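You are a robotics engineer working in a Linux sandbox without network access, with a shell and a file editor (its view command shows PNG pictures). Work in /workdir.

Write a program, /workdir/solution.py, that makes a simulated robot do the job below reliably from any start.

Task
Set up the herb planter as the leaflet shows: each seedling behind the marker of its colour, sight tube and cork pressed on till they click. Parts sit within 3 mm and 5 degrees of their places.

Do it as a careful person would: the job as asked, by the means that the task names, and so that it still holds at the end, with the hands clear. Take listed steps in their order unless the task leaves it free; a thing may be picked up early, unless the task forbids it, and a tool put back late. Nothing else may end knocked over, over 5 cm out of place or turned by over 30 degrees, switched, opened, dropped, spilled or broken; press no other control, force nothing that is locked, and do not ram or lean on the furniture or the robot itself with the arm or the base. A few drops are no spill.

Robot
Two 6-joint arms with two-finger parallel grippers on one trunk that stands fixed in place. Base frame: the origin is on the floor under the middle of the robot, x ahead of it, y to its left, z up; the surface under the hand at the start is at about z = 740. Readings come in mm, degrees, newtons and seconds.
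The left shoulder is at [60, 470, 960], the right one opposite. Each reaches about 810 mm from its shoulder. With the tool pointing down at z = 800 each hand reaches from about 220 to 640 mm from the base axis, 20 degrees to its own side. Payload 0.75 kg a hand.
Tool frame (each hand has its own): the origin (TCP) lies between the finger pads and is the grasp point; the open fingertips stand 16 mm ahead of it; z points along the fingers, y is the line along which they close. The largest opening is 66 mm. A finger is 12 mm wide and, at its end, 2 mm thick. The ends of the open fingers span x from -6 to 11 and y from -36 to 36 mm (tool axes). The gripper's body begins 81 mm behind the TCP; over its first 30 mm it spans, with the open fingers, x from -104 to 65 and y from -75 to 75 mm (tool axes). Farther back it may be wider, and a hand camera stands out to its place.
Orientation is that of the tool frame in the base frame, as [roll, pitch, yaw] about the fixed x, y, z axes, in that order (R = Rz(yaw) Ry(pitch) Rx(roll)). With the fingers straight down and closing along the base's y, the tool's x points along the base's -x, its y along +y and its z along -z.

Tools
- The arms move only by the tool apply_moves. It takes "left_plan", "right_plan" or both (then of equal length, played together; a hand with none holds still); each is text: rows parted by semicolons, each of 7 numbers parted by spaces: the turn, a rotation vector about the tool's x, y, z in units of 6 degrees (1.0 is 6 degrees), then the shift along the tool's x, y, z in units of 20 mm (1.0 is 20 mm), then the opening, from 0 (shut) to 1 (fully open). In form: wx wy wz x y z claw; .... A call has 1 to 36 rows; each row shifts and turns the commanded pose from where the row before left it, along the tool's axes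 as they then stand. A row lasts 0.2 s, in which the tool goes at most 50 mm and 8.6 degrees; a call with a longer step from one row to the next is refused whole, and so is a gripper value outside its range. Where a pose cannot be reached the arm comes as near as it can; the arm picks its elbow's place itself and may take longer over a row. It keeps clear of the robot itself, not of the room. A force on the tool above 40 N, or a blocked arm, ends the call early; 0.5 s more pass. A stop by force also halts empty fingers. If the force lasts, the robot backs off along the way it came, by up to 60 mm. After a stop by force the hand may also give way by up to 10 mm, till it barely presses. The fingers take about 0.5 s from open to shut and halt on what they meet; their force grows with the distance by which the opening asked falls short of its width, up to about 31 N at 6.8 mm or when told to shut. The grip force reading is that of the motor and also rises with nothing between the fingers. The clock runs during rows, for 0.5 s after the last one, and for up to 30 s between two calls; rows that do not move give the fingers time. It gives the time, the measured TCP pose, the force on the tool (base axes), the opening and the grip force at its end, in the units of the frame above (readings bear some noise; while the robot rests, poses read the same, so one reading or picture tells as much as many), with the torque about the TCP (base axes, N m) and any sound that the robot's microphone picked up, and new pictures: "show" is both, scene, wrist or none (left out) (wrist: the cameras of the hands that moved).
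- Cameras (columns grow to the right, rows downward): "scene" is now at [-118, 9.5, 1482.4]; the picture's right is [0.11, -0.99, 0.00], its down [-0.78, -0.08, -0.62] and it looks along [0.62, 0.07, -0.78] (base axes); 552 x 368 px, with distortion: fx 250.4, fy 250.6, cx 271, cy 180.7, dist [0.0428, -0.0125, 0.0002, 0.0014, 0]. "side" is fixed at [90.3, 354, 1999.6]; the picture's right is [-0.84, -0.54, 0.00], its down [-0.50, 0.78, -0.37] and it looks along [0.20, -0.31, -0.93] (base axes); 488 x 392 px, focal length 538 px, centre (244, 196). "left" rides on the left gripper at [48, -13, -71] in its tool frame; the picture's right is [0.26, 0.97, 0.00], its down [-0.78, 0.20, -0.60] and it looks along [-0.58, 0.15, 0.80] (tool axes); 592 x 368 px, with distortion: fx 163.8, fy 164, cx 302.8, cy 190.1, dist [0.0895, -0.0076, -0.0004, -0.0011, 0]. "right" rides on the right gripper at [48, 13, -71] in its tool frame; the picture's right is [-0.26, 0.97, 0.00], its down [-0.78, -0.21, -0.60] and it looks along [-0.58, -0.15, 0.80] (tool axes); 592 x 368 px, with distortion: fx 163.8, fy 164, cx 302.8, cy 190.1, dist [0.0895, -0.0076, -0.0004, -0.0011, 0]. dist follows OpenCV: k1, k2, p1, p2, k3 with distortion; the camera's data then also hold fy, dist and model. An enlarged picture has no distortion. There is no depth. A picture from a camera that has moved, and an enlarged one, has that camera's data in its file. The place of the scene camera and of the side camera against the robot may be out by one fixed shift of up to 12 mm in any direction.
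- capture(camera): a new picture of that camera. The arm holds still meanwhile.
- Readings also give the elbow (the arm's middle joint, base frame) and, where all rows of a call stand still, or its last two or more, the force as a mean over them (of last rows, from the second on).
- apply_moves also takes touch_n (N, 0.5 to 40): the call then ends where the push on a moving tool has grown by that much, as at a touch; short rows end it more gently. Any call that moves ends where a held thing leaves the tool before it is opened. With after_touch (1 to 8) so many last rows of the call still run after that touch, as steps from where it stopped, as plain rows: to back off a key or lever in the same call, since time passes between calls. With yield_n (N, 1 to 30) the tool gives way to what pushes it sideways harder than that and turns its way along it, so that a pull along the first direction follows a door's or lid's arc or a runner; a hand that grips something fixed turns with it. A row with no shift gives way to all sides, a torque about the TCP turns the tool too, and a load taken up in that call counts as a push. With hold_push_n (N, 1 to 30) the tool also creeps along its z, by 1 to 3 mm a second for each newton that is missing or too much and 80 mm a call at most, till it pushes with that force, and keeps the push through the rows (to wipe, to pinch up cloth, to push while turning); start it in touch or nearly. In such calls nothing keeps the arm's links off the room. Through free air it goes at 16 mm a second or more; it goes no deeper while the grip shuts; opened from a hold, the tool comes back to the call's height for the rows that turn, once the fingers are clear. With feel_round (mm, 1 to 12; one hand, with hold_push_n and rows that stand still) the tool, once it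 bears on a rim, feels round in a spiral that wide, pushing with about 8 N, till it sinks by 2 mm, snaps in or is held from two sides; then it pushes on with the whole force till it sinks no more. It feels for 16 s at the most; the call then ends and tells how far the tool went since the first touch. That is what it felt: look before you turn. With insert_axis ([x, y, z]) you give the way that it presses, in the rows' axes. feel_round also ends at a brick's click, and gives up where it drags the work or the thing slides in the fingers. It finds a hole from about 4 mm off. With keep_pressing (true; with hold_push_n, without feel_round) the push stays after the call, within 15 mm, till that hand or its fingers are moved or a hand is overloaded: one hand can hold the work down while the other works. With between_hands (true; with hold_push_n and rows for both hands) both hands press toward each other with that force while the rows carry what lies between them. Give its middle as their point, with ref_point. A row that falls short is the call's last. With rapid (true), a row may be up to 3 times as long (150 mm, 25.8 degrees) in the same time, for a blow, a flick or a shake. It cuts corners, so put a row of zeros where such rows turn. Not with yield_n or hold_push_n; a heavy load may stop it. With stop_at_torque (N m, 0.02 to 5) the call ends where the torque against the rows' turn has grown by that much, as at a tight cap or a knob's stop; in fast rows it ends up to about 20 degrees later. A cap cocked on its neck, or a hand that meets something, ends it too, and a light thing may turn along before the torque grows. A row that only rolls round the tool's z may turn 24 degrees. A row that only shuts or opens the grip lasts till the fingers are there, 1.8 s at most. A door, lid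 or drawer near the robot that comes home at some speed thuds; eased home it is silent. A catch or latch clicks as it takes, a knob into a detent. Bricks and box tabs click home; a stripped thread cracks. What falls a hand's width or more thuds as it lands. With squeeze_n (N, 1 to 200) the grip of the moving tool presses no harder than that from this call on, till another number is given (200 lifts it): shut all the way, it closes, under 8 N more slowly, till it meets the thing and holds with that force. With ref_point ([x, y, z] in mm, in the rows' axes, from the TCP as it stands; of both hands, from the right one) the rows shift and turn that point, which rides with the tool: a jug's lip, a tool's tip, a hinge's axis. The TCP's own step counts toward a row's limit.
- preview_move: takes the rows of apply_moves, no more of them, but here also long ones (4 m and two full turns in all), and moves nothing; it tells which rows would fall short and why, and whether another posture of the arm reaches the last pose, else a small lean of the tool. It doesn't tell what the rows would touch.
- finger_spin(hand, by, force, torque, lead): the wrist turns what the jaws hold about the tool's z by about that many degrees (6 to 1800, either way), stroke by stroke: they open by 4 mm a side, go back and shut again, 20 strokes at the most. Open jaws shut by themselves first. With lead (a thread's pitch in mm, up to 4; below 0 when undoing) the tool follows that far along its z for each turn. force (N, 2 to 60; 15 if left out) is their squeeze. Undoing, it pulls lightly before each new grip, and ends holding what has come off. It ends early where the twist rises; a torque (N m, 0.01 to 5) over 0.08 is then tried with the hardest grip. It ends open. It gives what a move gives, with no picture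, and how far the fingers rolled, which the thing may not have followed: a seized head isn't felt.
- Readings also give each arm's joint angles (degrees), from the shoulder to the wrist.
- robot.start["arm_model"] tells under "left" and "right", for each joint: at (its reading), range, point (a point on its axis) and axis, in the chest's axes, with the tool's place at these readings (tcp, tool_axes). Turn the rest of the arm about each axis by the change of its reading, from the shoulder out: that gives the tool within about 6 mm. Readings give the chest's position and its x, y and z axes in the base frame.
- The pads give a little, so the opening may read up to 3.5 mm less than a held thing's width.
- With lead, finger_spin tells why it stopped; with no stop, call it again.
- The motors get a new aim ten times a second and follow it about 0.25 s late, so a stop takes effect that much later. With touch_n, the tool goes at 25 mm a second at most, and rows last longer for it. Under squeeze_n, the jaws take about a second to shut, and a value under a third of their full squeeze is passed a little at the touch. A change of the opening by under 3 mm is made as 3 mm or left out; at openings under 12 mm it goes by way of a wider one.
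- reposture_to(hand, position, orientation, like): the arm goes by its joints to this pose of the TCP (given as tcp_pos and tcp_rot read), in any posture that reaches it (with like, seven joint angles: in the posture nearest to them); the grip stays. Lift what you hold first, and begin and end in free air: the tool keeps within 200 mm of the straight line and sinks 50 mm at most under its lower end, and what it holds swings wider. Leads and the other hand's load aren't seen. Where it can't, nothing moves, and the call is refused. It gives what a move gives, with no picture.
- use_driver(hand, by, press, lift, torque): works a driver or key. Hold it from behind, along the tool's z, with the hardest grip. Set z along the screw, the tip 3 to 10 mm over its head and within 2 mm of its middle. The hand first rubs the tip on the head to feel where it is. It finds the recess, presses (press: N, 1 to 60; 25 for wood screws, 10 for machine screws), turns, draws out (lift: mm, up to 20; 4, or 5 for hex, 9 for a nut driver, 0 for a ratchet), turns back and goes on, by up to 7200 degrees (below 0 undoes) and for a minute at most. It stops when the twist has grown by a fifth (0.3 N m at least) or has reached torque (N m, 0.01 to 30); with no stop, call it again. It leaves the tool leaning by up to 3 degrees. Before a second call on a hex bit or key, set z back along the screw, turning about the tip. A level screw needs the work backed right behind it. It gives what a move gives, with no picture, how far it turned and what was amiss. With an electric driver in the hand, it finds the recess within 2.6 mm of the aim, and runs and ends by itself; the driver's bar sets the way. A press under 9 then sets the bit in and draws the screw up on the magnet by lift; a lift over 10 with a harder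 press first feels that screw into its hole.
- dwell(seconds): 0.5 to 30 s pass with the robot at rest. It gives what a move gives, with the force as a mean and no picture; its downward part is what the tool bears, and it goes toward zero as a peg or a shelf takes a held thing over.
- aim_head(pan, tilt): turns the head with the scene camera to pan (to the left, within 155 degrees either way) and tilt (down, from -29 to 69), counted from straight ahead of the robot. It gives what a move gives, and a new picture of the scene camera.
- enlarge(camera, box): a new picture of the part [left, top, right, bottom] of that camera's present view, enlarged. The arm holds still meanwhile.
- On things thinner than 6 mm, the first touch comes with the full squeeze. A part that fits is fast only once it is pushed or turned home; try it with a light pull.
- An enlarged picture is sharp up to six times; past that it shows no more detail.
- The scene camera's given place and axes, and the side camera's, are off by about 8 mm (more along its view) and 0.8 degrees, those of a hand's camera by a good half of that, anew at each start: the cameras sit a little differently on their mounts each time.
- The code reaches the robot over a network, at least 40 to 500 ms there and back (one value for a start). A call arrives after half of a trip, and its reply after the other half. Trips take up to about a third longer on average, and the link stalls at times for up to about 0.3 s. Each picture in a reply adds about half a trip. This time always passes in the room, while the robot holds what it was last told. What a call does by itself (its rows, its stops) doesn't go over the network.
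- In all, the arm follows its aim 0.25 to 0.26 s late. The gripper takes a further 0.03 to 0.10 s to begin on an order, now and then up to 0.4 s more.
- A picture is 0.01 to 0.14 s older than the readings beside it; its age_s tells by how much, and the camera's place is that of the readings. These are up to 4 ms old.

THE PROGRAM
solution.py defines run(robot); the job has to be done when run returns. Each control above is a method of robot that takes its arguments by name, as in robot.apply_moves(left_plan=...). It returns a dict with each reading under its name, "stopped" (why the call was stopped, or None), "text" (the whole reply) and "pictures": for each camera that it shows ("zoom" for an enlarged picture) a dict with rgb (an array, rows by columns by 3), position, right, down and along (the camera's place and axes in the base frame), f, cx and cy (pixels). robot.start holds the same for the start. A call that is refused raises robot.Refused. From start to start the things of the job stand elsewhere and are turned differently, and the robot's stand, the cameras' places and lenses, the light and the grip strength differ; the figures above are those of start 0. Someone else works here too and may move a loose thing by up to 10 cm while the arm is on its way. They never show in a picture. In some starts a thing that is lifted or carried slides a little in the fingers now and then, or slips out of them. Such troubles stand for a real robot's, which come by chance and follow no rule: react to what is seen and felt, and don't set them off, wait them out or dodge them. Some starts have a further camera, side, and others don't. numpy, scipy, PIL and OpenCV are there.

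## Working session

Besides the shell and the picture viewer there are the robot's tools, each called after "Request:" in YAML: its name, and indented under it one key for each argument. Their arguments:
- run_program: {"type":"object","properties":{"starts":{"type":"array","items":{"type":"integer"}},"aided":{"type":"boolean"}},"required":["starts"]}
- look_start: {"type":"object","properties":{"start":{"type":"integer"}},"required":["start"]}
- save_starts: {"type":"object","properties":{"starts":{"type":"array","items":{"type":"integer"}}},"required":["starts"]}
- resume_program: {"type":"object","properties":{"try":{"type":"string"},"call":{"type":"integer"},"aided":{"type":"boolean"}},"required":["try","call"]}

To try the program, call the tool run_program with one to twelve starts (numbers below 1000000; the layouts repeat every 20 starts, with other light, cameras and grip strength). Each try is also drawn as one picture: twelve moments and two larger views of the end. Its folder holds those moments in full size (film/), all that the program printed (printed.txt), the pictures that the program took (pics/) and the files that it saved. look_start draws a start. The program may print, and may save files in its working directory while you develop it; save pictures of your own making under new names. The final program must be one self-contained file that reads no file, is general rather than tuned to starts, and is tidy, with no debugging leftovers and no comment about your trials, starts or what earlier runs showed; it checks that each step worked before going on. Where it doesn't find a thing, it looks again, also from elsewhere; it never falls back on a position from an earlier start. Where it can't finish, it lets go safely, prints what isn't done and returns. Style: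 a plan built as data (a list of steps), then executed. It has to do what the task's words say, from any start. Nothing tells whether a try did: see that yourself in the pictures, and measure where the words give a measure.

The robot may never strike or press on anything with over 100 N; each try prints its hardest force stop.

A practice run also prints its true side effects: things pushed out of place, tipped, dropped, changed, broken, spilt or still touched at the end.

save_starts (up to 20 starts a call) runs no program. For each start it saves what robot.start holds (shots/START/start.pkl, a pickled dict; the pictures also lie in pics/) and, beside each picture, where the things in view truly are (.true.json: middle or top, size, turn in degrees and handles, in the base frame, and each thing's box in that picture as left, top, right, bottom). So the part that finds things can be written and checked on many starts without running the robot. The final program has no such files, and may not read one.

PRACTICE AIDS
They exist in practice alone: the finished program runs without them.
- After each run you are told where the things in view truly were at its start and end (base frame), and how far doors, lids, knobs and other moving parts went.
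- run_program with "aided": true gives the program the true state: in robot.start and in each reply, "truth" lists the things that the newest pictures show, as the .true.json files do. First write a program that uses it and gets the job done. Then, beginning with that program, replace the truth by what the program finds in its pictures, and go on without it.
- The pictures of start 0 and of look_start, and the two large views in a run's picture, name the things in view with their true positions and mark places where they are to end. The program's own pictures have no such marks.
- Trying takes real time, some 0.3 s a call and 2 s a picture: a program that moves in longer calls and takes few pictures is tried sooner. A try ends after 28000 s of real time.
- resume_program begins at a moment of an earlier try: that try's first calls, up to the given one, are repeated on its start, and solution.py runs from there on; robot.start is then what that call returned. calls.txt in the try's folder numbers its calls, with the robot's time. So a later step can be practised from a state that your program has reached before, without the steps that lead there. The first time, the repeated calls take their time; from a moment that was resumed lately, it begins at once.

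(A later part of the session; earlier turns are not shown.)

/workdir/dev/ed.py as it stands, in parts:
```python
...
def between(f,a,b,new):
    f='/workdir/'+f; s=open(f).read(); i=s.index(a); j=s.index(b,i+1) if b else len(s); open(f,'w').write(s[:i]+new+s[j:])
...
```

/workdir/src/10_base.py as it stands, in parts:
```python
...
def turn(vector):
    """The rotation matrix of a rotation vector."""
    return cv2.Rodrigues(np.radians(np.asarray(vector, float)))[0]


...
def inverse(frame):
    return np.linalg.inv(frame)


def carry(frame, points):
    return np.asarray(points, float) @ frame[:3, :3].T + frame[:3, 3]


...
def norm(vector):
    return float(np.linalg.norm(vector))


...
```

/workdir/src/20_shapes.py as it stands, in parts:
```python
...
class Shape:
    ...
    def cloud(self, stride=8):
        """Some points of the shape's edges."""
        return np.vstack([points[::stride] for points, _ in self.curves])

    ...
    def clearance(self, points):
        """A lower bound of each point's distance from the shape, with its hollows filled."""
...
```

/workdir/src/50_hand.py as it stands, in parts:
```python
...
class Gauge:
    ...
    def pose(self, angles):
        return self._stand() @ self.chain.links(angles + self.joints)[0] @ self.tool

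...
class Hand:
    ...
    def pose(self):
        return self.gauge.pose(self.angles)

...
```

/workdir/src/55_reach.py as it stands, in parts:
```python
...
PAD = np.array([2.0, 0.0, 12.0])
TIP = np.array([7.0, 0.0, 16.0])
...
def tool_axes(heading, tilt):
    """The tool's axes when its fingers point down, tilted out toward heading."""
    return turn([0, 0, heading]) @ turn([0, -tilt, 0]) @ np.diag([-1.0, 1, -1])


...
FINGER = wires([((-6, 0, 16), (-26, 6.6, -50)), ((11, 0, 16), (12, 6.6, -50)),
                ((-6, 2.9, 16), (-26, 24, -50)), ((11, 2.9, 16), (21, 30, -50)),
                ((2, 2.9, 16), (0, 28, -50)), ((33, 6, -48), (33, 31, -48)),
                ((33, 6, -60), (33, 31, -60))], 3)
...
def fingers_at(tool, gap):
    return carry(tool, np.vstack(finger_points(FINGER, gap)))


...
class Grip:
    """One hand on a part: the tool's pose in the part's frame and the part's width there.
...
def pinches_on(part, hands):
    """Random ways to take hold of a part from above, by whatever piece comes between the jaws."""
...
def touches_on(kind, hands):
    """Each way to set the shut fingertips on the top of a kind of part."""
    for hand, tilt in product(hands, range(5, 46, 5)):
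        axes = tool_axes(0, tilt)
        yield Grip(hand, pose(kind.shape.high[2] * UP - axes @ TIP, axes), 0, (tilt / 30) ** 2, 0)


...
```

```bash
cd /workdir && cat src/45_bench.py src/50_hand.py
```

```text
# ---------------------------------------------------------------------------------- the map

FIXED = (0, 0, 0, 0, 0, 0)
RESTING = (0.4, 0.4, 0, 0, 0, 0.2)
STANDING = (1, 1, 0, 0, 0, 0.5)
ASKEW = (4, 4, 8, 8, 8, 8)
HEAD_SLACK = (14, 14, 14, 0.8, 0.8, 0.8)


class Part:
    """A thing on the bench. step is the step that put it in its place, if any did."""

    def __init__(self, name):
        self.name, self.kind, self.pose, self.last = name, KINDS[name], None, None
        self.step, self.clicked = None, False

    def body(self, slack=None, used=True):
        return Body(self.kind.shape, self.pose, slack, used=used)

    def lose(self, frame):
        """Takes the part off the map, and notes the pose that it had last."""
        self.pose, self.last, self.step, self.clicked = None, frame, None, False


def lattice(frame, half, step):
    """Points step apart on a level rectangle about the frame's origin."""
    xs, ys = (np.arange(-size, size + 0.1, pitch) for size, pitch in np.broadcast(half, step))
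    return carry(frame, [(x, y, 0) for x in xs for y in ys])


def yaws(middle, reach, step):
    return [upright((0, 0, 0), middle + yaw) for yaw in np.arange(-reach, reach + 0.1, step)]


def distinct(found, count):
    """The first few of a scan's poses that lie well apart."""
    frames = []
    for _, frame in found:
        if len(frames) < count and all(norm(frame[:3, 3] - other[:3, 3]) > 12 for other in frames):
            frames.append(frame)
    return frames


def enlarged(robot, camera, view, bearer, points):
    """An enlarged view of the same camera that just shows the points."""
    pixels = view.project(carry(inverse(bearer), points))
    low, high = pixels.min(axis=0), pixels.max(axis=0)
    half = view.size / 2 * np.clip(((high - low) / view.size).max(), 1 / 6, 0.9)
    middle = ((low + high) / 2).clip(half, view.size - half)
    box = [int(value) for value in (*(middle - half), *(middle + half))]
    zoom = View(robot.enlarge(camera=camera, box=box)['pictures']['zoom'], view.mount)
    zoom.drift = view.mount @ inverse(view.given) @ zoom.given @ inverse(view.mount)
    return zoom


def box_corners(low, high):
    return np.array([(x, y, z) for x in (low[0], high[0]) for y in (low[1], high[1])
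                     for z in (low[2], high[2])], float)


def herb_colour(view, camera, body, others):
    """The herb colour that is most like what the view shows of a seedling's cup or a marker."""
    colours = [colour for colour, _ in HERBS.values()]
    points = np.random.default_rng(0).uniform(body.shape.low, body.shape.high, (200, 3))
    points, eye = carry(body.before(camera), points), view.mount[:3, 3]
    depth, stuff, _ = trace([body], camera, eye, unit(points - eye), 'table')
    shown = np.isin(stuff, [STUFF[colour] for colour in colours]) \
        & (depth < trace(others, camera, eye, unit(points - eye), 'table')[0])
    if not shown.any():
        return None
    seen = np.median(tint(tones(view.sample(view.project(points[None, shown]))))[0], axis=0)
    return min(colours, key=lambda colour: norm(seen - tint(TONES[STUFF[colour]])))


class Bench:
    """Where the parts are, as the head camera sees them. The trough sets the map's frame."""

    def __init__(self, robot):
        self.robot, self.fix = robot, np.eye(4)
        names = ['trough', 'board'] + [step.kind for step in PLAN]
        self.parts = [Part(name) for name in sorted(names, key=list(KINDS).index)]
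        self.trough, self.board = self.parts[:2]

    def known(self, *besides):
        return [part for part in self.parts if part.pose is not None and part not in besides]

    def placed(self, name):
        """The part that the step of this name has put in place."""
        bases = {'trough': self.trough, 'board': self.board}
        return {**bases, **{part.step.name: part for part in self.known() if part.step}}.get(name)

    def seat(self, step):
        return self.placed(step.base).pose @ pose(step.at)

    def berths(self, part):
        """The steps, not yet done, whose place would take the part."""
        return [step for step in PLAN if step.kind.split()[-1] == part.name.split()[-1]
                and self.placed(step.base) and not self.placed(step.name)]

    def stack(self, part):
        """The part and those that it rests on, from the lowest up."""
        return (self.stack(self.placed(part.step.base)) if part.step else []) + [part]

    def load(self, part):
        """The parts that rest on this one."""
        return [other for other in self.known(part) if part in self.stack(other)]

    def shift(self, part, frame):
        """Gives a part a new pose. What rests on it goes along."""
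        for other in self.load(part):
            other.pose = frame @ inverse(part.pose) @ other.pose
        part.pose = frame

    def bodies(self, slacks=None):
        """A body for each known part, linked as the parts are stacked. slacks override the usual."""
        usual = {part: RESTING if part.step else STANDING for part in self.known(self.board)}
        bodies = {part: part.body({**usual, **(slacks or {})}.get(part)) for part in self.known()}
        for part, body in bodies.items():
            body.bases = [bodies[base] for base in self.stack(part)[:-1]]
        return bodies

    def ground(self, points, part):
        """The points where they are free for the part, at the height of what it would rest on."""
        points = np.c_[points[:, :2], np.full(len(points), self.board.pose[2, 3] - BOARD[2])]
        others = self.known(part, *self.load(part))
        for other in others:
            if other.kind.floor:
                over = np.abs(carry(inverse(other.pose), points)[:, :2]) < other.kind.floor[:2]
                level = other.pose[2, 3] + other.kind.floor[2]
                points[:, 2] = np.maximum(points[:, 2], level * over.all(axis=1))
        for other in others:
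            foot = carry(inverse(other.pose), points + 4 * UP)
            points = points[other.kind.shape.clearance(foot) > 3]
        return points

    def fit_trough(self, view, frame, share):
        """Fits the trough and then the head camera, set nearer to it by that share at first."""
        trough = Body(self.trough.kind.shape, frame, (6, 6, 0, 0, 0, 3))
        camera = pose(share * (frame - view.given)[:3, 3]) @ view.given
        Fit(camera, FIXED, [trough]).run([view], (12, 5))
        camera = Fit(camera, HEAD_SLACK, [trough]).run([view], (5, 3, 2)).bearer
        return trough.support - abs(share), trough.pose, camera

    def find_kit(self):
        """Turns the head till it sees the trough, and finds the board under that."""
        area = lattice(pose((520, 0, TABLE + BOARD[2])), (260, 400), 8)
        for pan, tilt in ((0, 52), (0, 42), (25, 48), (-25, 48)):
            view = View(self.robot.aim_head(pan=pan, tilt=tilt)['pictures']['scene'])
            score, frame = scan(view, view.given, self.trough.kind.shape, yaws(0, 45, 5), area,
                                8)[0]
            if score < 0.4:
                continue
            view = enlarged(self.robot, 'scene', view, view.given,
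                            carry(frame, box_corners((-300, -300, 0), (120, 300, 0))))
            support, frame, camera = max((self.fit_trough(view, frame, share)
                                          for share in (0, -0.02, 0.02)), key=FIRST)
            if support > FOUND:
                self.trough.pose, self.fix = frame, camera @ inverse(view.given)
                self.board.pose = self.search(self.board, view, camera)
            if self.board.pose is not None:
                return
        raise Trouble('the planter kit is not in sight')

    def guesses(self, part, view, camera, area, pitch):
        """Likely poses of a part at this pitch: in a socket or a seat, or loose in the area."""
        shape, yaw = part.kind.shape, yaw_of(self.trough.pose)
        if part is self.trough or part is self.board:
            places = lattice(self.trough.pose, (150, 150), 6)
            return distinct(scan(view, camera, shape, yaws(yaw, 24, 3), places, 6), 5)
        if pitch % 180:
            step, turns = 4, range(0, 360, 12)
        else:
            step, turns = (3, [0]) if part.kind.round else (5, yaw + np.arange(-60, 60.1, 2.5))
        found = distinct(scan(view, camera, shape, [shape.pitched(pitch, yaw) for yaw in turns],
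                              self.ground(lattice(*area, step), part), step), 4)
        return found if pitch else found + [self.seat(berth) for berth in self.berths(part)] \
            + [self.board.pose @ pose((*socket, 0)) for socket in part.kind.sockets]

    def trial(self, part, view, camera, masks, frame, slack, reaches):
        """How well the view shows the part and its load, fitted from frame, and at what pose."""
        load = self.load(part)
        others = [*masks, *(other.body(used=False) for other in self.known(part, *load))]
        body = Body(part.kind.shape, frame, slack, pivot=part.kind.shape.middle)
        riders = [Body(other.kind.shape, frame @ inverse(part.pose) @ other.pose) for other in load]
        for rider in riders:
            rider.bases = [body]
        fit = Fit(camera, FIXED, others + riders + [body]).run([view], reaches)
        right = part.name.split()[0] not in HERBS \
            or herb_colour(view, camera, body, others) == part.kind.colour
        return fit.support * (right and body.seen > 12), body.pose

    def at_rest(self, part, view, camera, masks, area):
        """Trials of the part where it seems to stand or, failing that, to lie in the area."""
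        found = []
        for pitch in (0, *part.kind.falls):
            for frame in self.guesses(part, view, camera, area, pitch):
                support, frame = self.trial(part, view, camera, masks, frame,
                                            np.multiply(STANDING, 3), (5, 3, 2))
                found.append((support - 0.05 * bool(pitch), frame))
            if max(found, key=FIRST)[0] > SURE:
                break
        return found

    def askew(self, part, view, camera, masks):
        """Trials of the part, turned any way, where the view shows a stray patch of its colour."""
        shape, found = part.kind.shape, []
        attitudes = [pose(-axes @ shape.middle, axes)
                     for axes in Rotation.random(300 if part.kind.round else 800, 0).as_matrix()]
        spins = yaws(0, 180 * bool(part.kind.falls), 5 if part.kind.round else 180)
        for blank, places in patches(view, camera, [*masks, *self.bodies().values()],
                                     part.kind.colour):
            for _, frame in scan(blank, camera, shape, attitudes, places, 4, 1)[:6]:
                support, frame = self.trial(part, view, camera, masks, frame, ASKEW, (14, 7, 3, 2))
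                way = -UP if fallen(frame) else (1, 0, 0)
                spin = max(spins, key=lambda spin: (frame @ spin)[:3, 0] @ way)
                found.append((support - 0.08, frame @ spin))
        return found

    def search(self, part, view, camera, area=None, masks=()):
        """The pose at which the view shows the part, if it does. Give an area for a close view."""
        found = self.at_rest(part, view, camera, masks, area or (self.board.pose, BOARD[:2] + 60))
        if area and max(found, key=FIRST)[0] < SURE + 0.08:
            found += self.askew(part, view, camera, masks)
        return max([(FOUND if part.kind.holds else SHOWN, None)] + found, key=FIRST)[1]

    def refit(self, views, slack):
        """Refines the camera's and the loose parts' poses. Returns the parts that do not show."""
        bodies = self.bodies()
        fit = Fit(self.fix @ views[0].given, slack, list(bodies.values())).run(views, (5, 3, 2))
        self.fix = fit.bearer @ inverse(views[0].given)
        gone = [part for part, body in bodies.items()
                if not body.shows(FOUND if part.kind.holds and not part.step else FAINT)]
        for part in self.known(*gone):
            if not part.step:
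                self.shift(part, bodies[part].pose)
        return gone

    def survey(self, held=()):
        """Checks each part's place and searches for those that are not where they were."""
        first = self.board.pose is None
        if first:
            self.find_kit()
        view = View(self.robot.capture(camera='scene')['pictures']['scene'])
        corner = (*(BOARD[:2] + 50), 0)
        views = [enlarged(self.robot, 'scene', view, self.fix @ view.given, carry(frame, corners))
                 for frame, corners in (
                     (self.board.pose, box_corners(np.negative(corner), corner)),
                     (self.trough.pose, box_corners((-55, -160, 0), (40, 160, 110))))]
        slack = HEAD_SLACK if first else (1, 1, 1, 0.1, 0.1, 0.1)
        gone = self.refit(views, slack)
        if any(self.trough in self.stack(part) for part in gone):
            frame = self.search(self.trough, views[0], self.fix @ view.given)
            self.shift(self.trough, self.trough.pose if frame is None else frame)
            gone = self.refit(views, slack)
        for part in self.parts[2:]:
            if part in gone and not part.step:
                part.lose(part.pose)
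        for part in self.parts[2:]:
            if (part.pose is None or part in gone) and part not in held:
                frame = self.search(part, views[0], self.fix @ view.given)
                if frame is not None and not self.load(part):
                    part.pose, part.step = frame, None
        self.refit(views, slack)
# ---------------------------------------------------------------------------------- hands

class Gauge:
    """Learns, as a Kalman filter, where the tool truly is for given joint readings.

    The unknowns are an offset of each joint, one of the tool and one of the whole arm.
    """

    def __init__(self, chain):
        self.chain = chain
        self.joints, self.tool, self.base = np.zeros(6), np.eye(4), pose(chain.shoulder)
        self.doubt = np.diag(np.array([3] * 6 + [3, 3, 3, 2, 2, 2, 20, 20, 12, 1, 1, 1.0]) ** 2)

    def _stand(self):
        return self.base @ pose(-self.chain.shoulder)

    def pose(self, angles):
        return self._stand() @ self.chain.links(angles + self.joints)[0] @ self.tool

    def posture(self, goal):
        return self.chain.posture(inverse(self._stand()) @ goal @ inverse(self.tool)) - self.joints

    def solve(self, goal, angles):
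        angles, miss = self.chain.solve(inverse(self._stand()) @ goal @ inverse(self.tool),
                                        angles + self.joints)
        return angles - self.joints, miss

    def arm(self, goal):
        """The line from the shoulder to the wrist with the tool at goal."""
        return carry(goal @ inverse(self.tool), self.chain.wrist) - self.base[:3, 3]

    def _slopes(self, angles):
        tool, slopes = self.chain.slopes(angles + self.joints)
        whole = np.eye(6)
        whole[:3, 3:] = np.radians(np.cross(np.eye(3), tool[:3, 3] - self.chain.shoulder)).T
        return np.hstack([slopes, np.kron(np.eye(2), tool[:3, :3]), whole])

    def spread(self, angles):
        slopes = self._slopes(angles)
        return np.sqrt(np.diag(slopes @ self.doubt @ slopes.T))

    def loosen(self, shift, spin):
        self.doubt[6:12, 6:12] += np.diag([shift ** 2] * 3 + [spin ** 2] * 3)

    def learn(self, angles, seen, doubt):
        slopes, miss = self._slopes(angles), step_between(self.pose(angles), seen)
        gain = self.doubt @ slopes.T @ np.linalg.inv(slopes @ self.doubt @ slopes.T + doubt)
        step = gain @ miss
        likeliest = nudged(self.pose(angles), slopes @ step)
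        self.joints, self.base = self.joints + step[:6], nudged(self.base, step[12:])
        self.tool = self.tool @ inverse(self.pose(angles)) @ likeliest
        self.doubt = self.doubt - gain @ slopes @ self.doubt


class Hand:
    """One arm with its gripper. It is steered by its joints, whose friction is made up for.

    A joint rests at its aim less its sag, give or take its play; strain tells to which side.
    """

    PLAY = np.array([0.14, 0.85, 0.38, 0.1, 0.1, 0.17])
    STIFFNESS = np.radians([43, 265, 227, 10, 45, 10]) * 1000
    SHOULDER = np.eye(6)[1]
    TREMOR = 0.27
    WIDEST = 66.0
    LONGEST = 594.0

    def __init__(self, robot, side):
        self.robot, self.side = robot, side
        self.chain = Chain(robot.start, side)
        self.gauge = Gauge(self.chain)
        self.read(robot.start)
        self.aim, self.opening = self.angles, self.WIDEST
        self.sag, self.sag_doubt = np.zeros(6), 1.0
        self.friction, self.strain = self.PLAY, np.zeros(6)
        self.given_mount = inverse(self.read_pose) @ View(robot.start['pictures'][side]).given
        self.mount = self.given_mount
        self.home = pose((300, 400 * np.sign(self.chain.shoulder[1]), 1020), tool_axes(0, 0))
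        self.part, self.hold, self.held_gap = None, None, 0.0
        self.parked, self.calibrated, self.heard = False, False, ''

    def read(self, reply):
        def value(name):
            return reply[f'{self.side}_{name}']

        self.read_pose = pose(value('tcp_pos'), Rotation.from_euler(
            'xyz', value('tcp_rot'), degrees=True).as_matrix())
        self.angles = self.chain.solve(self.read_pose, np.array(value('joint angles'))[JOINTS])[0]
        self.gap = value('finger_gap')

    def picture(self):
        """A view from the hand's camera. The arm creeps, so its joints are read from that too."""
        view = View(self.robot.capture(camera=self.side)['pictures'][self.side], self.mount)
        self.read_pose = view.given @ inverse(self.given_mount)
        self.angles = self.chain.solve(self.read_pose, self.angles)[0]
        return view

    @property
    def pose(self):
        return self.gauge.pose(self.angles)

    @property
    def holds(self):
        return self.part is not None and self.gap > max(self.held_gap - 4, 1.5)

    @staticmethod
    def shaken(angles):
        """How far each joint is shaken free of its friction: the wrist and a straight elbow are."""
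        return np.array([0, 0, np.clip((80 - angles[2]) / 35, 0, 1), 1, 1, 1])

    def play(self, angles):
        return self.friction * (1 - self.shaken(angles))

    @property
    def mean_angles(self):
        """Where the joints come to rest on average, at the present aim."""
        return self.angles + self.shaken(self.angles) * (self.aim - self.sag - self.angles)

    def command(self, aims, rest=1, **options):
        """Sends the arm through these joint angles, a row each."""
        sent, steps = self.chain.links(self.aim)[0], []
        for angles in aims:
            step = inverse(sent) @ self.chain.links(angles)[0]
            spin, shift = turn_of(step[:3, :3]).round(2), step[:3, 3].round(1)
            sent = sent @ pose(shift, turn(spin))
            steps.append((*spin / 6, *shift / 20))
        rows = '; '.join(' '.join(f'{value:.5f}' for value in (*step, self.opening / self.WIDEST))
                         for step in steps + [np.zeros(6)] * rest)
        before = self.read_pose
        reply = self.robot.apply_moves(**{f'{self.side}_plan': rows, 'show': 'none'}, **options)
        self.read(reply)
        way = norm(step_between(before, self.read_pose) * (1, 1, 1, 3, 3, 3))
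        self.gauge.loosen(0.15 + 0.004 * way, 0.05 + 0.001 * way)
        self.sag_doubt += 0.001 + (0.0015 * way) ** 2
        self.aim = self.angles + self.sag if reply['stopped'] else \
            self.chain.solve(sent, [self.aim, *aims][-1])[0]
        self.heard, self.parked = self.heard + reply['text'], False
        if self.part is not None and not self.holds:
            raise Trouble(f'the {self.part.name} has slipped out of the {self.side} hand')
        if reply['stopped']:
            raise Trouble(reply['stopped'])

    def learn_lag(self, start):
        """Learns the joints' sag and friction from their lag, after a free move from start."""
        lag, play, shaken = self.aim - self.angles, self.play(self.angles), self.shaken(self.angles)
        error = lag - self.strain * play - self.sag
        gain = self.sag_doubt / (self.sag_doubt + self.TREMOR ** 2)
        sliding = (np.abs(self.angles - start) > 0.15) | (error * self.strain > 0)
        rate = 0.35 * (1 - shaken) * sliding * (np.abs(self.strain) >= 1)
        self.friction = np.clip(self.friction + rate * (1 - gain) * error * self.strain,
                                0.6 * self.PLAY, 1.6 * self.PLAY)
        self.sag = np.clip(self.sag + (shaken * gain + rate * (1 + gain)) * error,
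                           lag - 1.3 * play - shaken, lag + 1.3 * play + shaken)
        self.sag_doubt *= 1 - gain

    def follow(self, path, free=True):
        """Moves through a list of joint angles. free tells that it touches nothing at the end."""
        start, aims = self.angles, []
        strain = ((self.aim - start - self.sag) / self.friction).clip(-1.3, 1.3)
        for before, after in zip([start, *path], path):
            strain = np.clip(strain + (after - before) / 0.06, np.minimum(strain, -1),
                             np.maximum(strain, 1))
            if not aims:
                aims.append(before + self.sag + 0.8 * strain * self.play(before))
            aims.append(after + self.sag + strain * self.play(after))
        for first in range(0, len(aims), 34):
            self.command(aims[first:first + 34])
        self.strain = strain.clip(-1, 1)
        if free:
            self.learn_lag(start)

    def joints_at(self, goal, near):
        angles, miss = self.gauge.solve(goal, near)
        if miss > 1:
            raise Trouble(f'the {self.side} hand cannot reach that far')
        return angles

    def line(self, angles, goal, pace):
        """The joint angles along the straight way from angles to goal, at most pace mm apart."""
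        start, path = self.gauge.pose(angles), [angles]
        step = step_between(start, goal)
        for share in np.linspace(0, 1, int(max(norm(step[:3]) / pace, norm(step[3:]) / 5)) + 2)[1:]:
            path.append(self.joints_at(nudged(start, share * step), path[-1]))
        return path[1:]

    def swing(self, angles, goal, pace):
        """The joint angles along the way to goal on which each joint turns evenly."""
        end = self.joints_at(goal, self.gauge.posture(goal))
        shares = np.linspace(0, 1, 9)
        frames = [self.gauge.pose(angles + share * (end - angles)) for share in shares]
        steps = np.array([step_between(a, b) for a, b in zip(frames, frames[1:])])
        count = 8 * max(np.linalg.norm(steps[:, :3], axis=1).max() / pace,
                        np.linalg.norm(steps[:, 3:], axis=1).max() / 6)
        return [angles + share * (end - angles) for share in np.linspace(0, 1, int(count) + 2)[1:]]

    def move(self, goal, pace=10, free=True):
        self.follow(self.line(self.angles, goal, pace), free)

    def slopes(self, angles, point):
        """How a point that rides with the tool shifts and turns for a degree of each joint."""
        tool, slopes = self.chain.slopes(angles + self.gauge.joints)
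        slopes[:3] += np.radians(np.cross(slopes[3:].T, tool[:3, :3] @ point)).T
        return slopes

    def dipped(self, angles, point, height):
        """The angles, with the shoulder alone turned till the riding point is at that height."""
        for _ in range(2):
            rise = height - carry(self.gauge.pose(angles), point)[2]
            angles = angles + np.eye(6)[1] * rise / self.slopes(angles, point)[2, 1]
        return angles

    def hover(self, goal, point, height):
        """The pose that much over goal from which the shoulder alone leads down to it."""
        angles = self.joints_at(goal, self.gauge.posture(goal))
        return self.gauge.pose(self.dipped(angles, point, carry(goal, point)[2] + height))

    def line_up(self, goal, point):
        """Trims the wrist so that the shoulder alone will lower the riding point to its goal."""
        level, weight = carry(goal, point)[2], 1 / np.array([0.2, 0.2, 0.1, 1, 1, 0.2])
        wrist, trims = np.array([0, 0, 0, 1, 1, 1]), 0
        for _ in range(8):
            start, angles = self.angles, self.dipped(self.mean_angles, point, level)
            miss = step_between(self.gauge.pose(angles) @ pose(point), goal @ pose(point))
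            slopes = self.slopes(angles, point) * (wrist + self.SHOULDER)
            change = np.linalg.lstsq(slopes * weight[:, None], miss * weight, 1e-6)[0]
            if norm((miss - slopes @ change)[3:5]) > 1.2 or carry(self.pose, point)[2] < level + 1.5:
                self.move(self.hover(goal, point, 7))
            elif trims > 0 and max(norm(miss[:2]), 2 * abs(miss[5])) < 0.3:
                return
            else:
                eased = self.strain * (1 - self.SHOULDER)
                self.command([self.aim + change * wrist - eased * self.play(start)])
                self.strain, trims = self.strain - eased, trims + 1
                self.learn_lag(start)

    def sink(self, point, height, depth=0.0):
        """Lowers the riding point by the shoulder, bit by bit, to that depth under height.

        Tells whether it got there. It may meet something at height, and then stops pressing.
        """
        def above():
            return carry(self.pose, point)[2] - height

        angles, aim, target, slack = self.mean_angles, self.aim.copy(), min(above(), 2 - depth / 4), 8
        for _ in range(10):
            start, target = self.angles, target - min(2.5, above() + depth + 0.5)
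            aim[1] = self.dipped(angles, point, height + target)[1] + self.sag[1] + self.friction[1]
            self.ease(aim, self.SHOULDER)
            slack = min(above() - target, 8 if above() > 2 else slack)
            if above() < 0.8 - depth:
                self.learn_lag(start)
                return True
            if above() - target > slack + 4.5:
                break
        return False

    def push(self, goal, point, force):
        """Bears down with the riding point at its goal, by that force as the joints' give tells."""
        angles = self.joints_at(goal, self.angles)
        give = np.degrees(self.slopes(angles, point)[2]) * -force / self.STIFFNESS
        strain = np.tanh(give / 0.3)
        self.ease(angles + self.sag + give + strain * self.play(angles), strain, 2)

    def relax(self):
        """Takes the strain off the joints, so that the hand stays put when it lets go."""
        self.ease(self.angles + self.sag, np.zeros(6))

    def ease(self, aim, strain, rest=1):
        self.strain = strain
        self.command([self.aim + share * (aim - self.aim) for share in (0.4, 0.7, 1)], rest)

    def set_fingers(self, opening, **options):
        self.opening, self.sag_doubt = min(opening, self.WIDEST), self.sag_doubt + 0.1
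        self.command([], 3, **options)
```

```bash
cd /workdir && cat dev/t53.py dev/t65.py dev/wrap.py dev/build.sh dev/ed.py; cat dev/lg dev/tr
```

```text
"""planner test for fallen parts"""
from t16 import *
import sys
from multiprocessing import Pool
def one(seed):
    rng=np.random.default_rng(seed); shifts=sorted(set(SHIFT.values())); shift=shifts[rng.integers(len(shifts))]
    b,H=world(shift); n=[i for i,s in enumerate(PLAN) if s.kind.split()[-1] in KS]; n=n[rng.integers(len(n))]
    for i,step in enumerate(PLAN[:n+1]):
        p=max([p for p in b.parts if p.name==step.kind and p.step is None],key=lambda p:p.pose[1,3])
        if i<n: p.pose=b.seat(step); p.step=step
    sh=p.kind.shape; a,c=p.pose[:3,3],b.seat(step)[:3,3]
    while True:
        pt=a+(c-a)*rng.uniform(0,1)+rng.normal(size=3)*30; pt[2]=752; pitch=p.kind.falls[int(rng.uniform()<0.2)*(len(p.kind.falls)-1)]; yaw=rng.uniform(0,360)
        F=pose(pt)@sh.pitched(pitch,yaw)
        if clearances(b,carry(F,sh.cloud())+1.5*UP,b.known(p))[:-1].min()>1 and (abs(carry(inverse(b.board.pose),pt)[:2])<BOARD[:2]-15).all(): break
    p.pose=F; out='%d %s %s at %s pitch %d yaw %d:'%(seed,shift,step.kind,carry(inverse(b.board.pose),pt)[:2].round(),pitch,yaw); t=time.time()
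    for k in range(7):
        r=next_carry(b,H,p,step)
        if not r:
            try: g,F=way_out(b,H,p)
            except Trouble: out+=' NO WAY'; break
            out+=' | PINCH %s %s w%.0f c%.1f to %s'%(g.hand.side[0],desc(p.pose@g.tool),g.width,g.cost,carry(inverse(b.board.pose),F[:3,3])[:2].round()); p.pose=raised(F,-3); continue
        grip,spin,place,last=r
        h=grip.hand; A,B=p.pose@spin@grip.tool,b.seat(place)@last@grip.tool
        out+=' | %s %s>%s %s'%(h.side[0],desc(A),desc(B),'seat' if place is step else 'lie' if fallen(last) else 'up')
        p.pose=b.seat(place)@last
        if place is step: break
    return out+' %.0fs'%(time.time()-t)
KS=sys.argv[1].split(',')
for o in Pool(2).imap(one,range(int(sys.argv[2]),int(sys.argv[3]))): print(o,flush=True)
src=open('t53.py').read().split("    p.pose=F; out=")[0]+"    p.pose=F; return b,H,p,step\n"
exec(src); KS=['marker']
for seed in (0,2,3,7):
    b,H,p,step=one(seed)
    G=list(pinches_on(p,H));P=np.array([posture_cost(g,p.pose@g.tool,LIFT) for g in G]);C=np.array([crowding_cost(b,p,g,p.pose@g.tool,1) for g in G])
    fg=np.array([clearances(b,fingers_at(raised(p.pose@g.tool,1),g.opening),b.known(p))[:2] for g in G]); hg=np.array([housing_clearances(b,p.pose@g.tool,b.known(p)).min() for g in G])
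    print(len(G),(P<3).sum(),np.isfinite(C).sum(),'trough ok',(fg[:,0]>0.8).sum(),'board ok',(fg[:,1]>0.8).sum(),'housing ok',(hg>5).sum(),np.sort(P+C+[g.cost for g in G])[:5])
    att=raised(p.kind.shape.resting(p.pose[:3,:3]),3);print(len(list(stops(b,p,[att],margin=29))))


# ======================= development only =======================
import pickle, time, traceback, os, glob, json
np.set_printoptions(precision=1, suppress=True, linewidth=220)
LOG, TRUTH, CALLS = [], {}, [0]
_DEV = open('dev.txt', 'w'); _print = print
def print(*a, **k):
    k.pop('flush', None); _print(*a, file=_DEV, flush=True, **k)
OPT = json.load(open('/workdir/dev/opt.json')) if os.path.exists('/workdir/dev/opt.json') else {}
_rd = Hand.read
def _r2(s, reply): _rd(s, reply); s.force = np.array(reply[s.side + '_contact_force'])
Hand.read = _r2
DROP = {}
class Spy:
    def __init__(s, robot): s._r = robot; s.start = robot.start; s.Refused = robot.Refused; s.t = 0
    def __getattr__(s, name):
        def call(**k):
            CALLS[0] += 1
            cut = DROP.pop('cut', None) if name == 'apply_moves' else None
            if cut:
                key = cut[0] + '_plan'; rows = [q.split() for q in k[key].split(';')]; n = 1 + int(cut[1] * min(len(rows) - 1, OPT.get('rows', 99)))
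                for q in rows[n:]: q[6] = '%.3f' % min(1, (cut[2] + 9) / 66)
                k[key] = '; '.join(' '.join(q) for q in rows[:n + 3])
            r = getattr(s._r, name)(**k); s.t = r.get('t', s.t)
            if cut: r = dict(r); r['stopped'] = 'forced drop'; r[cut[0] + '_finger_gap'] = 0.0; say('FORCED DROP at row', n, 'of', len(rows))
            for p in (r.get('pictures') or {}).values(): p['call'] = CALLS[0]
            if r.get('truth'): TRUTH['now'] = r['truth']
            extra = [l for l in r['text'].split('\n') if not l.startswith(('left', 'right', 'chest', 't:', 'head')) and name == 'apply_moves']
            if extra: print('      #%d' % CALLS[0], extra)
            return r
        return call
def say(*a): print('#%d' % CALLS[0], *a, flush=True)
_vinit = View.__init__
def _vi(s, picture, mount=None): _vinit(s, picture, mount); s.call = picture.get('call')
View.__init__ = _vi
NAMES = {id(k.shape): n for n, k in KINDS.items()}
LAST = {}
_frun = Fit.run
def _fr(s, views, reaches):
    before, b0 = [b.pose for b in s.bodies], s.bearer
    _frun(s, views, reaches)
    e = dict(calls=[v.call for v in views], mount=views[0].mount, bearer=b0, start=s.start, slack=s.slacks[0], reaches=reaches, out=(s.bearer, s.doubt), truth=TRUTH.get('now'), tag=LAST.get('tag'), gap=LAST.get('gap'),
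             bodies=[dict(name=NAMES.get(id(b.shape)), before=p, start=b.start, pose=b.pose, slack=b.slack, rides=b.rides, used=b.used, pivot=b.pivot[:3, 3], seen=b.seen, support=b.support) for b, p in zip(s.bodies, before)])
    if reaches in ((2, 2), (30, 10, 5, 3)) or len(views) > 1: LOG.append(e)
    if LAST.get('tag'):
        if reaches not in ((2, 2), (30, 10, 5, 3)):
            LAST['n'] = LAST.get('n', 0) + 1
            return s
        t = 'fit%d %s d=%s %.2f' % (LAST.pop('n', 0), LAST['tag'], step_between(s.start, s.bearer), s.support)
        for b, q in zip(s.bodies, e['bodies']):
            if b.rides and b.used or q['name'] and q['name'] == LAST.get('focus') and np.allclose(b.start, LAST.get('fpose')):
                t += ' | %s %s %d/%.2f' % (q['name'], -b.way_back(), b.seen, b.support)
            elif q['name'] and b.seen > 20 and b.support < 0.35: t += ' | ?%s %d/%.2f' % (q['name'], b.seen, b.support)
        say('   ', t)
    return s
Fit.run = _fr
def wrap(cls, name, before=None, after=None):
    f = getattr(cls, name)
    def g(s, *a, **k):
        if before: before(s, *a, **k)
        try: return f(s, *a, **k)
        finally:
            if after: after(s, *a, **k)
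    setattr(cls, name, g)
def _lb(s, hand, focus=None, *a, **k): LAST.update(tag=hand.side, gap=hand.gap, focus=focus and focus.name, fpose=focus.pose if focus else np.eye(4))
def _la(s, hand, *a, **k):
    LAST['tag'] = None
    if LAST.get('put') and s.bench.placed(LAST['put'][1].base):
        part, step, spin = LAST['put']
        P = hand.pose @ hand.hold if hand.part else part.pose
        if P is not None: say('      off', step_between(spin, inverse(s.bench.seat(step)) @ P), 'gap', hand.gap, 'F', hand.force)
wrap(Job, 'look', _lb, _la)
wrap(Job, 'calibrate', lambda s, h: LAST.update(tag='cal ' + h.side, gap=60, focus=None, fpose=np.eye(4)), lambda s, h: (LAST.update(tag=None), say('calibrated', h.side, h.mount[:3, 3], LAST.get('sharp'), 'true-read', step_between(h.read_pose, h.pose))))
_fm = find_mount
def find_mount(*a):
    r = _fm(*a); LAST['sharp'] = '%.2f' % r[1]; return r
def _desc(T): return 'h%.0f t%.0f' % (np.degrees(np.arctan2(-T[0, 1], T[1, 1])), np.degrees(np.arccos(-T[2, 2])))
wrap(Job, 'fetch', lambda s, part, grip: say('FETCH', part.name, part.pose[:3, 3], 'lean %.0f' % lean_of(part.pose), grip.hand.side, _desc(part.pose @ grip.tool), 't', s.robot.t))
wrap(Job, 'put', lambda s, h, step, spin: (LAST.update(put=(h.part, step, spin)), say('PUT', step.name, step.at if step.name == 'stop' else '', 'gap', h.gap, _desc(s.bench.seat(step) @ spin @ inverse(h.hold)))), lambda s, *a: LAST.update(put=None))
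def _mapped(p): return '%s %s lean %.0f toward %.0f roll %.0f' % (p.name, carry(p.pose, p.kind.shape.middle), lean_of(p.pose), np.degrees(np.arctan2(p.pose[1, 2], p.pose[0, 2])), np.degrees(np.arcsin(p.pose[2, 1])))
wrap(Job, 'scout', lambda s, p: say('SCOUT', p.name), lambda s, p: p.pose is not None and say('SCOUTED', _mapped(p), 'trough', s.bench.trough.pose[:3, 3]))
wrap(Job, 'dislodge', lambda s, p: say('DISLODGE', _mapped(p)))
wrap(Job, 'grasp', lambda s, p, g, q: lean_of(p.pose) > 2 and say('   GRASP', g.hand.side, _desc(p.pose @ g.tool), 'pad', carry(g.tool, PAD), 'width %.1f' % g.width))
_tr = Bench.trial
def _t2(s, part, view, camera, masks, frame, slack, reaches):
    tag, LAST['tag'] = LAST.get('tag'), None
    r = _tr(s, part, view, camera, masks, frame, slack, reaches); LAST['tag'] = tag; LAST.setdefault('trials', []).append((round(r[0], 2), round(lean_of(r[1])))); return r
Bench.trial = _t2
_se = Bench.search
SEARCH = []
def _s2(s, part, view, camera, area=None, masks=()):
    LAST['trials'] = []
    if area:
        f = io.BytesIO(); _P(f).dump(dict(bench=s, part=part, view=view, camera=camera, area=area, masks=masks, call=CALLS[0], truth=TRUTH.get('now'))); SEARCH.append(f.getvalue()); pickle.dump(SEARCH, open('search.pkl', 'wb'))
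    r = _se(s, part, view, camera, area, masks)
    if CALLS[0] > 7: say('   search', part.name, sorted(LAST['trials'])[::-1][:4])
    return r
Bench.search = _s2
wrap(Job, 'press', lambda s, part: say('PRESS', part.name))
def _lu(s, goal, point):
    lv = carry(goal, point)[2]
    say('      line_up %d' % (CALLS[0] - LAST['c']), step_between(goal @ pose(point), s.gauge.pose(s.dipped(s.mean_angles, point, lv)) @ pose(point)), 'up %.1f' % (carry(s.pose, point)[2] - lv)); LAST['goal'] = goal
wrap(Hand, 'line_up', lambda s, *a: LAST.update(c=CALLS[0]), _lu)
wrap(Hand, 'sink', lambda s, *a: LAST.update(c=CALLS[0]), lambda s, point, h, d=0: say('      sink %d' % (CALLS[0] - LAST['c']), step_between(LAST['goal'] @ pose(point), s.pose @ pose(point)), 'F', s.force))
wrap(Hand, 'set_fingers', None, lambda s, o, **k: o == 0 and say('      shut', s.gap))
wrap(Hand, 'push', None, lambda s, goal, point, force: say('      push', force, step_between(goal @ pose(point), s.pose @ pose(point)), 'F', s.force))
def _sv(s, *a):
    e = LOG[-1] if LOG else {}
    say('survey missing', [p.name for p in s.parts if p.pose is None], ' '.join('%s %.2f' % (b['name'].replace('seedling', 's').replace('marker', 'm'), b['support']) for b in e.get('bodies', ()) if b['name'] and b['support'] < 0.65))
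    for q in TRUTH.get('now') or ():
        if q['tilt'] > 5 and q['centre'][2] < 950: print('   TILTED', q['name'], q['centre'], q['yaw'], q['tilt'])
    for p in s.known():
        if lean_of(p.pose) > 2: print('   MAPPED', p.name, carry(p.pose, p.kind.shape.middle), 'lean %.0f toward %.0f' % (lean_of(p.pose), np.degrees(np.arctan2(p.pose[1, 2], p.pose[0, 2]))), 'trough', s.trough.pose[:3, 3])
wrap(Bench, 'survey', None, _sv)
import io, sys
JOINT = []
_cmd = Hand.command
def _c(s, aims, rest=1, **k):
    f, names = sys._getframe(1), []
    while f and len(names) < 5:
        if f.f_code.co_name not in ('g', '<lambda>'): names.append(f.f_code.co_name)
        f = f.f_back
    e = dict(call=CALLS[0] + 1, side=s.side, by=names, part=s.part and s.part.name, aim0=s.aim, q0=s.angles, aims=list(aims), strain=s.strain, sag=s.sag, friction=s.friction, hold=s.hold, F0=s.force)
    if s.part and DROP.get('now') and names[1] == 'travel':
        DROP['now'] = False; DROP['cut'] = (s.side, DROP['rng'].uniform(), s.held_gap)
    try: _cmd(s, aims, rest, **k)
    except Trouble:
        if s.part and not s.holds: say('SLIP', s.part.name, 'at', (s.pose @ s.hold)[:3, 3], 'from', s.part.last[:3, 3], names[1:4], 'F', s.force)
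        raise
    finally:
        e.update(aim=s.aim, q=s.angles, F=s.force, pose=s.pose, J=s.slopes(s.angles, s.hold[:3, 3] if s.part else PAD)); JOINT.append(e)
Hand.command = _c
class _P(pickle.Pickler):
    def persistent_id(s, o):
        if isinstance(o, Spy): return ('robot', 0)
        if isinstance(o, Kind): return ('kind', [n for n, k in KINDS.items() if k is o][0])
        if isinstance(o, Step) and o in PLAN: return ('step', PLAN.index(o))
        if isinstance(o, type) and globals().get(o.__name__) is o and o.__module__ == Job.__module__: return ('cls', o.__name__)
class _U(pickle.Unpickler):
    def persistent_load(s, p): return {'robot': lambda: LAST['robot'], 'kind': lambda: KINDS[p[1]], 'step': lambda: PLAN[p[1]], 'cls': lambda: globals()[p[1]]}[p[0]]()
STATES = {}
def _dump(s, *a):
    f = io.BytesIO(); _P(f).dump(s.__dict__); STATES[CALLS[0]] = f.getvalue()
    pickle.dump(STATES, open('states.pkl', 'wb'))
wrap(Job, 'advance', _dump)
_jinit = Job.__init__
def _ji(s, robot):
    LAST['robot'] = robot
    if OPT.get('resume'):
        r, c = OPT['resume']; CALLS[0] = c
        s.__dict__.update(_U(io.BytesIO(pickle.load(open('/workdir/runs/%s/states.pkl' % r, 'rb'))[c])).load())
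    else: _jinit(s, robot)
Job.__init__ = _ji
_run = run
def run(robot):
    t = time.time()
    if OPT.get('steps'):
        _co = Job.carry_out
        Job.carry_out = lambda s, step: _co(s, step) if PLAN.index(step) in OPT['steps'] else True
    if OPT.get('drops'):
        rng = DROP['rng'] = np.random.default_rng(int(abs(robot.start['left_tcp_pos'][0] * robot.start['right_tcp_pos'][1]) * 10) + OPT.get('seed', 0))
        pool = OPT.get('pool') or range(len(PLAN)); chosen = set(rng.choice(pool, OPT['drops'], replace=False)); _co2, gone = Job.carry_out, set()
        def _co3(s, step):
            n = PLAN.index(step)
            if n in gone or s.bench.board.pose is not None and not s.bench.placed(step.base): return True
            DROP['now'] = n in chosen; chosen.discard(n)
            if not _co2(s, step):
                say('STEP FAILED', step.name); gone.add(n); s.succeeds(s.put_back); s.succeeds(s.recover)
            return True
        Job.carry_out = _co3
    try: _run(Spy(robot))
    except Exception: print(traceback.format_exc())
    for q in TRUTH.get('now') or (): print(q['name'], q['centre'], q['yaw'], q['tilt'], q['foot_top_z'])
    pickle.dump(LOG, open('log.pkl', 'wb')); pickle.dump(JOINT, open('joint.pkl', 'wb'))
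    say('END real %.0fs cpu %.0fs' % (time.time() - t, time.process_time()))
#!/bin/bash
cd /workdir
python3 - "$@" <<'P'
import glob,sys
s='\n\n\n'.join(open(f).read().strip('\n') for f in sorted(glob.glob('src/*.py')))+'\n'
if 'final' not in sys.argv: s+=open('dev/wrap.py').read()
open('solution.py','w').write(s);compile(s,'s','exec');print(len(s.split('\n')),'lines')
P
def sub(f,a,b,n=1):
    f='/workdir/'+f; s=open(f).read(); assert s.count(a)==n,(f,a,s.count(a)); open(f,'w').write(s.replace(a,b))
def between(f,a,b,new):
    f='/workdir/'+f; s=open(f).read(); i=s.index(a); j=s.index(b,i+1) if b else len(s); open(f,'w').write(s[:i]+new+s[j:])
K,V,B,H,R,J,W='src/25_kit.py','src/30_vision.py','src/45_bench.py','src/50_hand.py','src/55_reach.py','src/60_job.py','dev/wrap.py'
S='src/20_shapes.py'
#!/bin/bash
# lg RUN FROM TO : compact log
f=$(ls /workdir/runs/$1/dev.txt 2>/dev/null || echo /workdir/runs/$1/printed.txt)
awk -v a=${2:-0} -v b=${3:-99999} '{ if (match($0,/#[0-9]+/)) n=substr($0,RSTART+1,RLENGTH-1)+0; if (n>=a && n<=b) print }' $f | sed -E 's/ +/ /g; s/\[ /[/g; s/-0\. /0 /g; s/-0\.\]/0]/g; s/([0-9])\. /\1 /g; s/([0-9])\. ?\]/\1]/g; s/ \]/]/g' | cut -c1-${W:-190}
#!/bin/bash
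# troubles of runs
for d in /workdir/runs/$1; do echo "== $(basename $d)"; grep -v "^#[0-9]* \+\(fit\|off\|line_up\|sink\|push\|shut\|FETCH\|PUT\|PRESS\|calib\)" $d/dev.txt | grep -v "\] -\?[0-9.]* [0-9]* \[\|heard: snap" | sed -E 's/ +/ /g' | cut -c1-${W:-170} | awk '{k=$0; sub(/#[0-9]+/,"",k); if (c[k]++<1) print}' | head -${N:-14}; done
```

```bash
cd /workdir/dev && cat > e1.py <<'E'
from ed import *
between(R,'def pinches_on(','def touches_on(','''def pinches_on(part, hands):
    """Random ways to take hold of a part from above, by whatever piece comes between the jaws."""
    random, shape = np.random.default_rng(), part.kind.shape
    points = carry(part.pose, shape.cloud(2))
    for hand in hands * 2000:
        tilt, roll = random.uniform(-40, 40), random.normal(0, 5)
        axes = tool_axes(random.uniform(-180, 180), tilt) @ turn([roll, 0, 0])
        place = random.choice(points) - axes @ PAD
        place[2] = max(place[2] - random.uniform(0, 6),
                       points[:, 2].min() - (FINGER @ axes[2]).min() + abs(roll) / 3)
        local = (points - place) @ axes
        local = local[(np.abs(local[:, 0] - PAD[0]) < 7) & (local[:, 2] < TIP[2] - 2)]
        if len(local) < 4:
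            continue
        ends = local[[local[:, 1].argmin(), local[:, 1].argmax()]]
        tool = inverse(part.pose) @ pose(place + axes[:, 1] * ends[:, 1].mean(), axes)
        skew, width, _ = np.abs(ends[1] - ends[0])
        grip = Grip(hand, tool, width, skew / 12 + width / 60 + (tilt / 40) ** 2
                    + norm(carry(tool, PAD) - shape.middle) / 40, 9)
        if width > 3 and shape.clearance(fingers_at(tool, grip.opening)).min() > 2:
            yield grip


''')
E
python3 e1.py && ./build.sh && cat t16.py && timeout 500 python3 t65.py
```

```text
2260 lines
from t14 import *
class R: pass
def world(shift,start=0):
    r=R();r.start=pickle.load(open('/workdir/shots/%d/start.pkl'%start,'rb'))
    b=Bench(r);cnt={}
    for p in b.parts:
        n=p.name.replace(' seedling','').replace(' marker','m');k=cnt.get(n,0);cnt[n]=k+1
        p.pose=pose((*(np.array(LAY[n][k])+shift),752))
    return b,[Hand(r,s) for s in('left','right')]
def desc(T):
    z=T[:3,2];return 'h%.0f t%.0f'%(np.degrees(np.arctan2(-T[0,1],T[1,1])),np.degrees(np.arccos(-z[2])))
if __name__=='__main__':
  for shift in sorted(set(SHIFT.values())):
    b,H=world(shift);print('shift',shift)
    for h in H: h.angles=h.swing(h.angles,h.home,40)[-1]
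    for step in PLAN:
        t=time.time()
        for k in range(3):
            legs=[(first_leg(b,H,p,step),p) for p in sorted([p for p in b.parts if p.name==step.kind and p.step is None],key=lambda p:-p.pose[1,3])[:1]]
            legs=[l for l in legs if l[0]]
            if not legs: print('  ',step.name,'NO WAY');p=[p for p in b.parts if p.name==step.kind and p.step is None][0];p.pose=b.seat(step);p.step=step;break
            leg,p=min(legs,key=lambda l:l[0].cost);h=leg.hand
            A,B=p.pose@leg.grip,b.seat(leg.step)@leg.grip
            print('  ',step.name,'->',leg.step.name,np.array(leg.step.at) if leg.step is not step else '',h.side,'cost %.2f'%leg.cost,desc(A),'y%.0f'%leg.grip[1,3],'%.0f %.0f'%(norm(h.gauge.arm(A)),norm(h.gauge.arm(B))),h.swing(h.angles,A,40)[-1].round(),h.swing(h.angles,B,40)[-1].round(),'%.1fs'%(time.time()-t))
            p.pose=b.seat(leg.step)
            if leg.step is step: p.step=step;break
583 196 99 trough ok 315 board ok 258 housing ok 396 [1.84 1.97 2.04 2.11 2.16]
12
646 236 52 trough ok 132 board ok 365 housing ok 137 [2.72 2.83 3.17 3.24 3.32]
12
634 0 0 trough ok 137 board ok 406 housing ok 6 [inf inf inf inf inf]
12
628 33 22 trough ok 108 board ok 328 housing ok 109 [3.12 3.55 3.92 3.98 4.23]
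12
```

```bash
cd /workdir/dev && timeout 570 python3 t53.py marker 0 24
```

```text
0 (50, 50) chives marker at [  -0. -147.] pitch 90 yaw 218: | PINCH r h11 t20 w14 c1.1 to [-24.  -3.] | r h38 t35>h180 t55 seat 6s
1 (50, -50) chives marker at [   2. -112.] pitch 90 yaw 118: | r h-61 t35>h180 t55 seat 1s
2 (50, 50) basil marker at [ 10. 113.] pitch 90 yaw 251: | PINCH l h167 t11 w22 c1.1 to [-36.   6.] | r h71 t35>h180 t55 up | l h-0 t25>h-0 t25 seat 17s
3 (50, 50) basil marker at [151. -52.] pitch 90 yaw 196: NO WAY 6s
4 (50, 50) parsley marker at [-11. -31.] pitch 90 yaw 63: | r h64 t25>h60 t25 lie | l h-120 t5>h-30 t5 lie | l h-30 t35>h180 t55 seat 35s
5 (50, 0) parsley marker at [-15. -95.] pitch 90 yaw 254: | r h75 t35>h180 t55 seat 1s
6 (50, -50) chives marker at [ -91. -139.] pitch 90 yaw 244: | r h65 t25>h180 t65 seat 8s
7 (100, 50) chives marker at [  7. -55.] pitch 90 yaw 91: | PINCH l h-28 t32 w19 c1.6 to [-44. -47.] | l h-88 t35>h180 t55 seat 6s
8 (50, 50) basil marker at [-5. 56.] pitch 90 yaw 157: | l h-22 t35>h180 t55 seat 2s
9 (0, 0) parsley marker at [ -18. -147.] pitch 90 yaw 309: | r h-50 t15>h150 t15 lie | r h-30 t35>h180 t55 seat 15s
10 (50, 50) parsley marker at [   5. -137.] pitch 90 yaw 50: | PINCH r h24 t24 w14 c0.9 to [-62. -41.] | l h-130 t5>h-0 t5 lie | r h-0 t35>h180 t55 seat 20s
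11 (0, -100) basil marker at [-3. 40.] pitch 90 yaw 268: | PINCH r h129 t25 w13 c1.1 to [-44.   7.] | r h89 t35>h180 t55 seat 7s
12 (50, 0) basil marker at [-5. -9.] pitch 90 yaw 316: | PINCH l h-19 t20 w7 c1.0 to [-65.  -1.] | r h-44 t15>h90 t15 lie | l h-90 t35>h180 t55 seat 17s
13 (100, 50) parsley marker at [  17. -163.] pitch 90 yaw 133: | PINCH r h-3 t21 w3 c1.1 to [-26. -84.] | l h-46 t25>h180 t65 seat 13s
14 (0, -50) parsley marker at [   4. -106.] pitch 90 yaw 271: | PINCH r h12 t23 w23 c1.2 to [-46.   7.] | r h92 t35>h180 t55 seat 6s
15 (100, 50) parsley marker at [  -9. -123.] pitch 90 yaw 258: | r h79 t35>h180 t55 seat 1s
16 (50, -50) chives marker at [  6. -30.] pitch 90 yaw 142: | r h-38 t35>h180 t55 seat 1s
17 (50, 50) parsley marker at [   7. -129.] pitch 90 yaw 30: | r h30 t35>h60 t35 lie | l h-120 t5>h-30 t5 lie | l h-30 t35>h180 t55 seat 42s
18 (100, 50) chives marker at [  9. -74.] pitch 90 yaw 331: | PINCH r h-0 t28 w6 c1.2 to [-69.  -7.] | l h-28 t15>h-120 t15 lie | r h60 t35>h-0 t35 lie | l h-0 t35>h180 t55 seat 30s
19 (50, 0) chives marker at [ 7. 20.] pitch 90 yaw 279: | PINCH l h178 t30 w55 c1.7 to [-50.   7.] | r h100 t35>h180 t55 seat 8s
20 (100, 50) basil marker at [ 6. 94.] pitch 90 yaw 108: | l h-71 t35>h180 t55 seat 1s
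21 (0, 0) parsley marker at [-20. -73.] pitch 90 yaw 152: | r h-28 t35>h180 t55 seat 1s
22 (50, 50) chives marker at [ 12. -54.] pitch 90 yaw 171: | l h-8 t35>h180 t55 seat 1s
23 (0, -100) parsley marker at [  15. -150.] pitch 90 yaw 224: | PINCH r h-21 t2 w24 c1.1 to [-26.  -1.] | r h45 t25>h180 t65 seat 16s
```

```bash
cd /workdir && echo '{"drops":3,"pool":[10,11,12],"rows":12,"steps":[10,11,12]}' > dev/opt.json && dev/build.sh
```

```text
2260 lines
```

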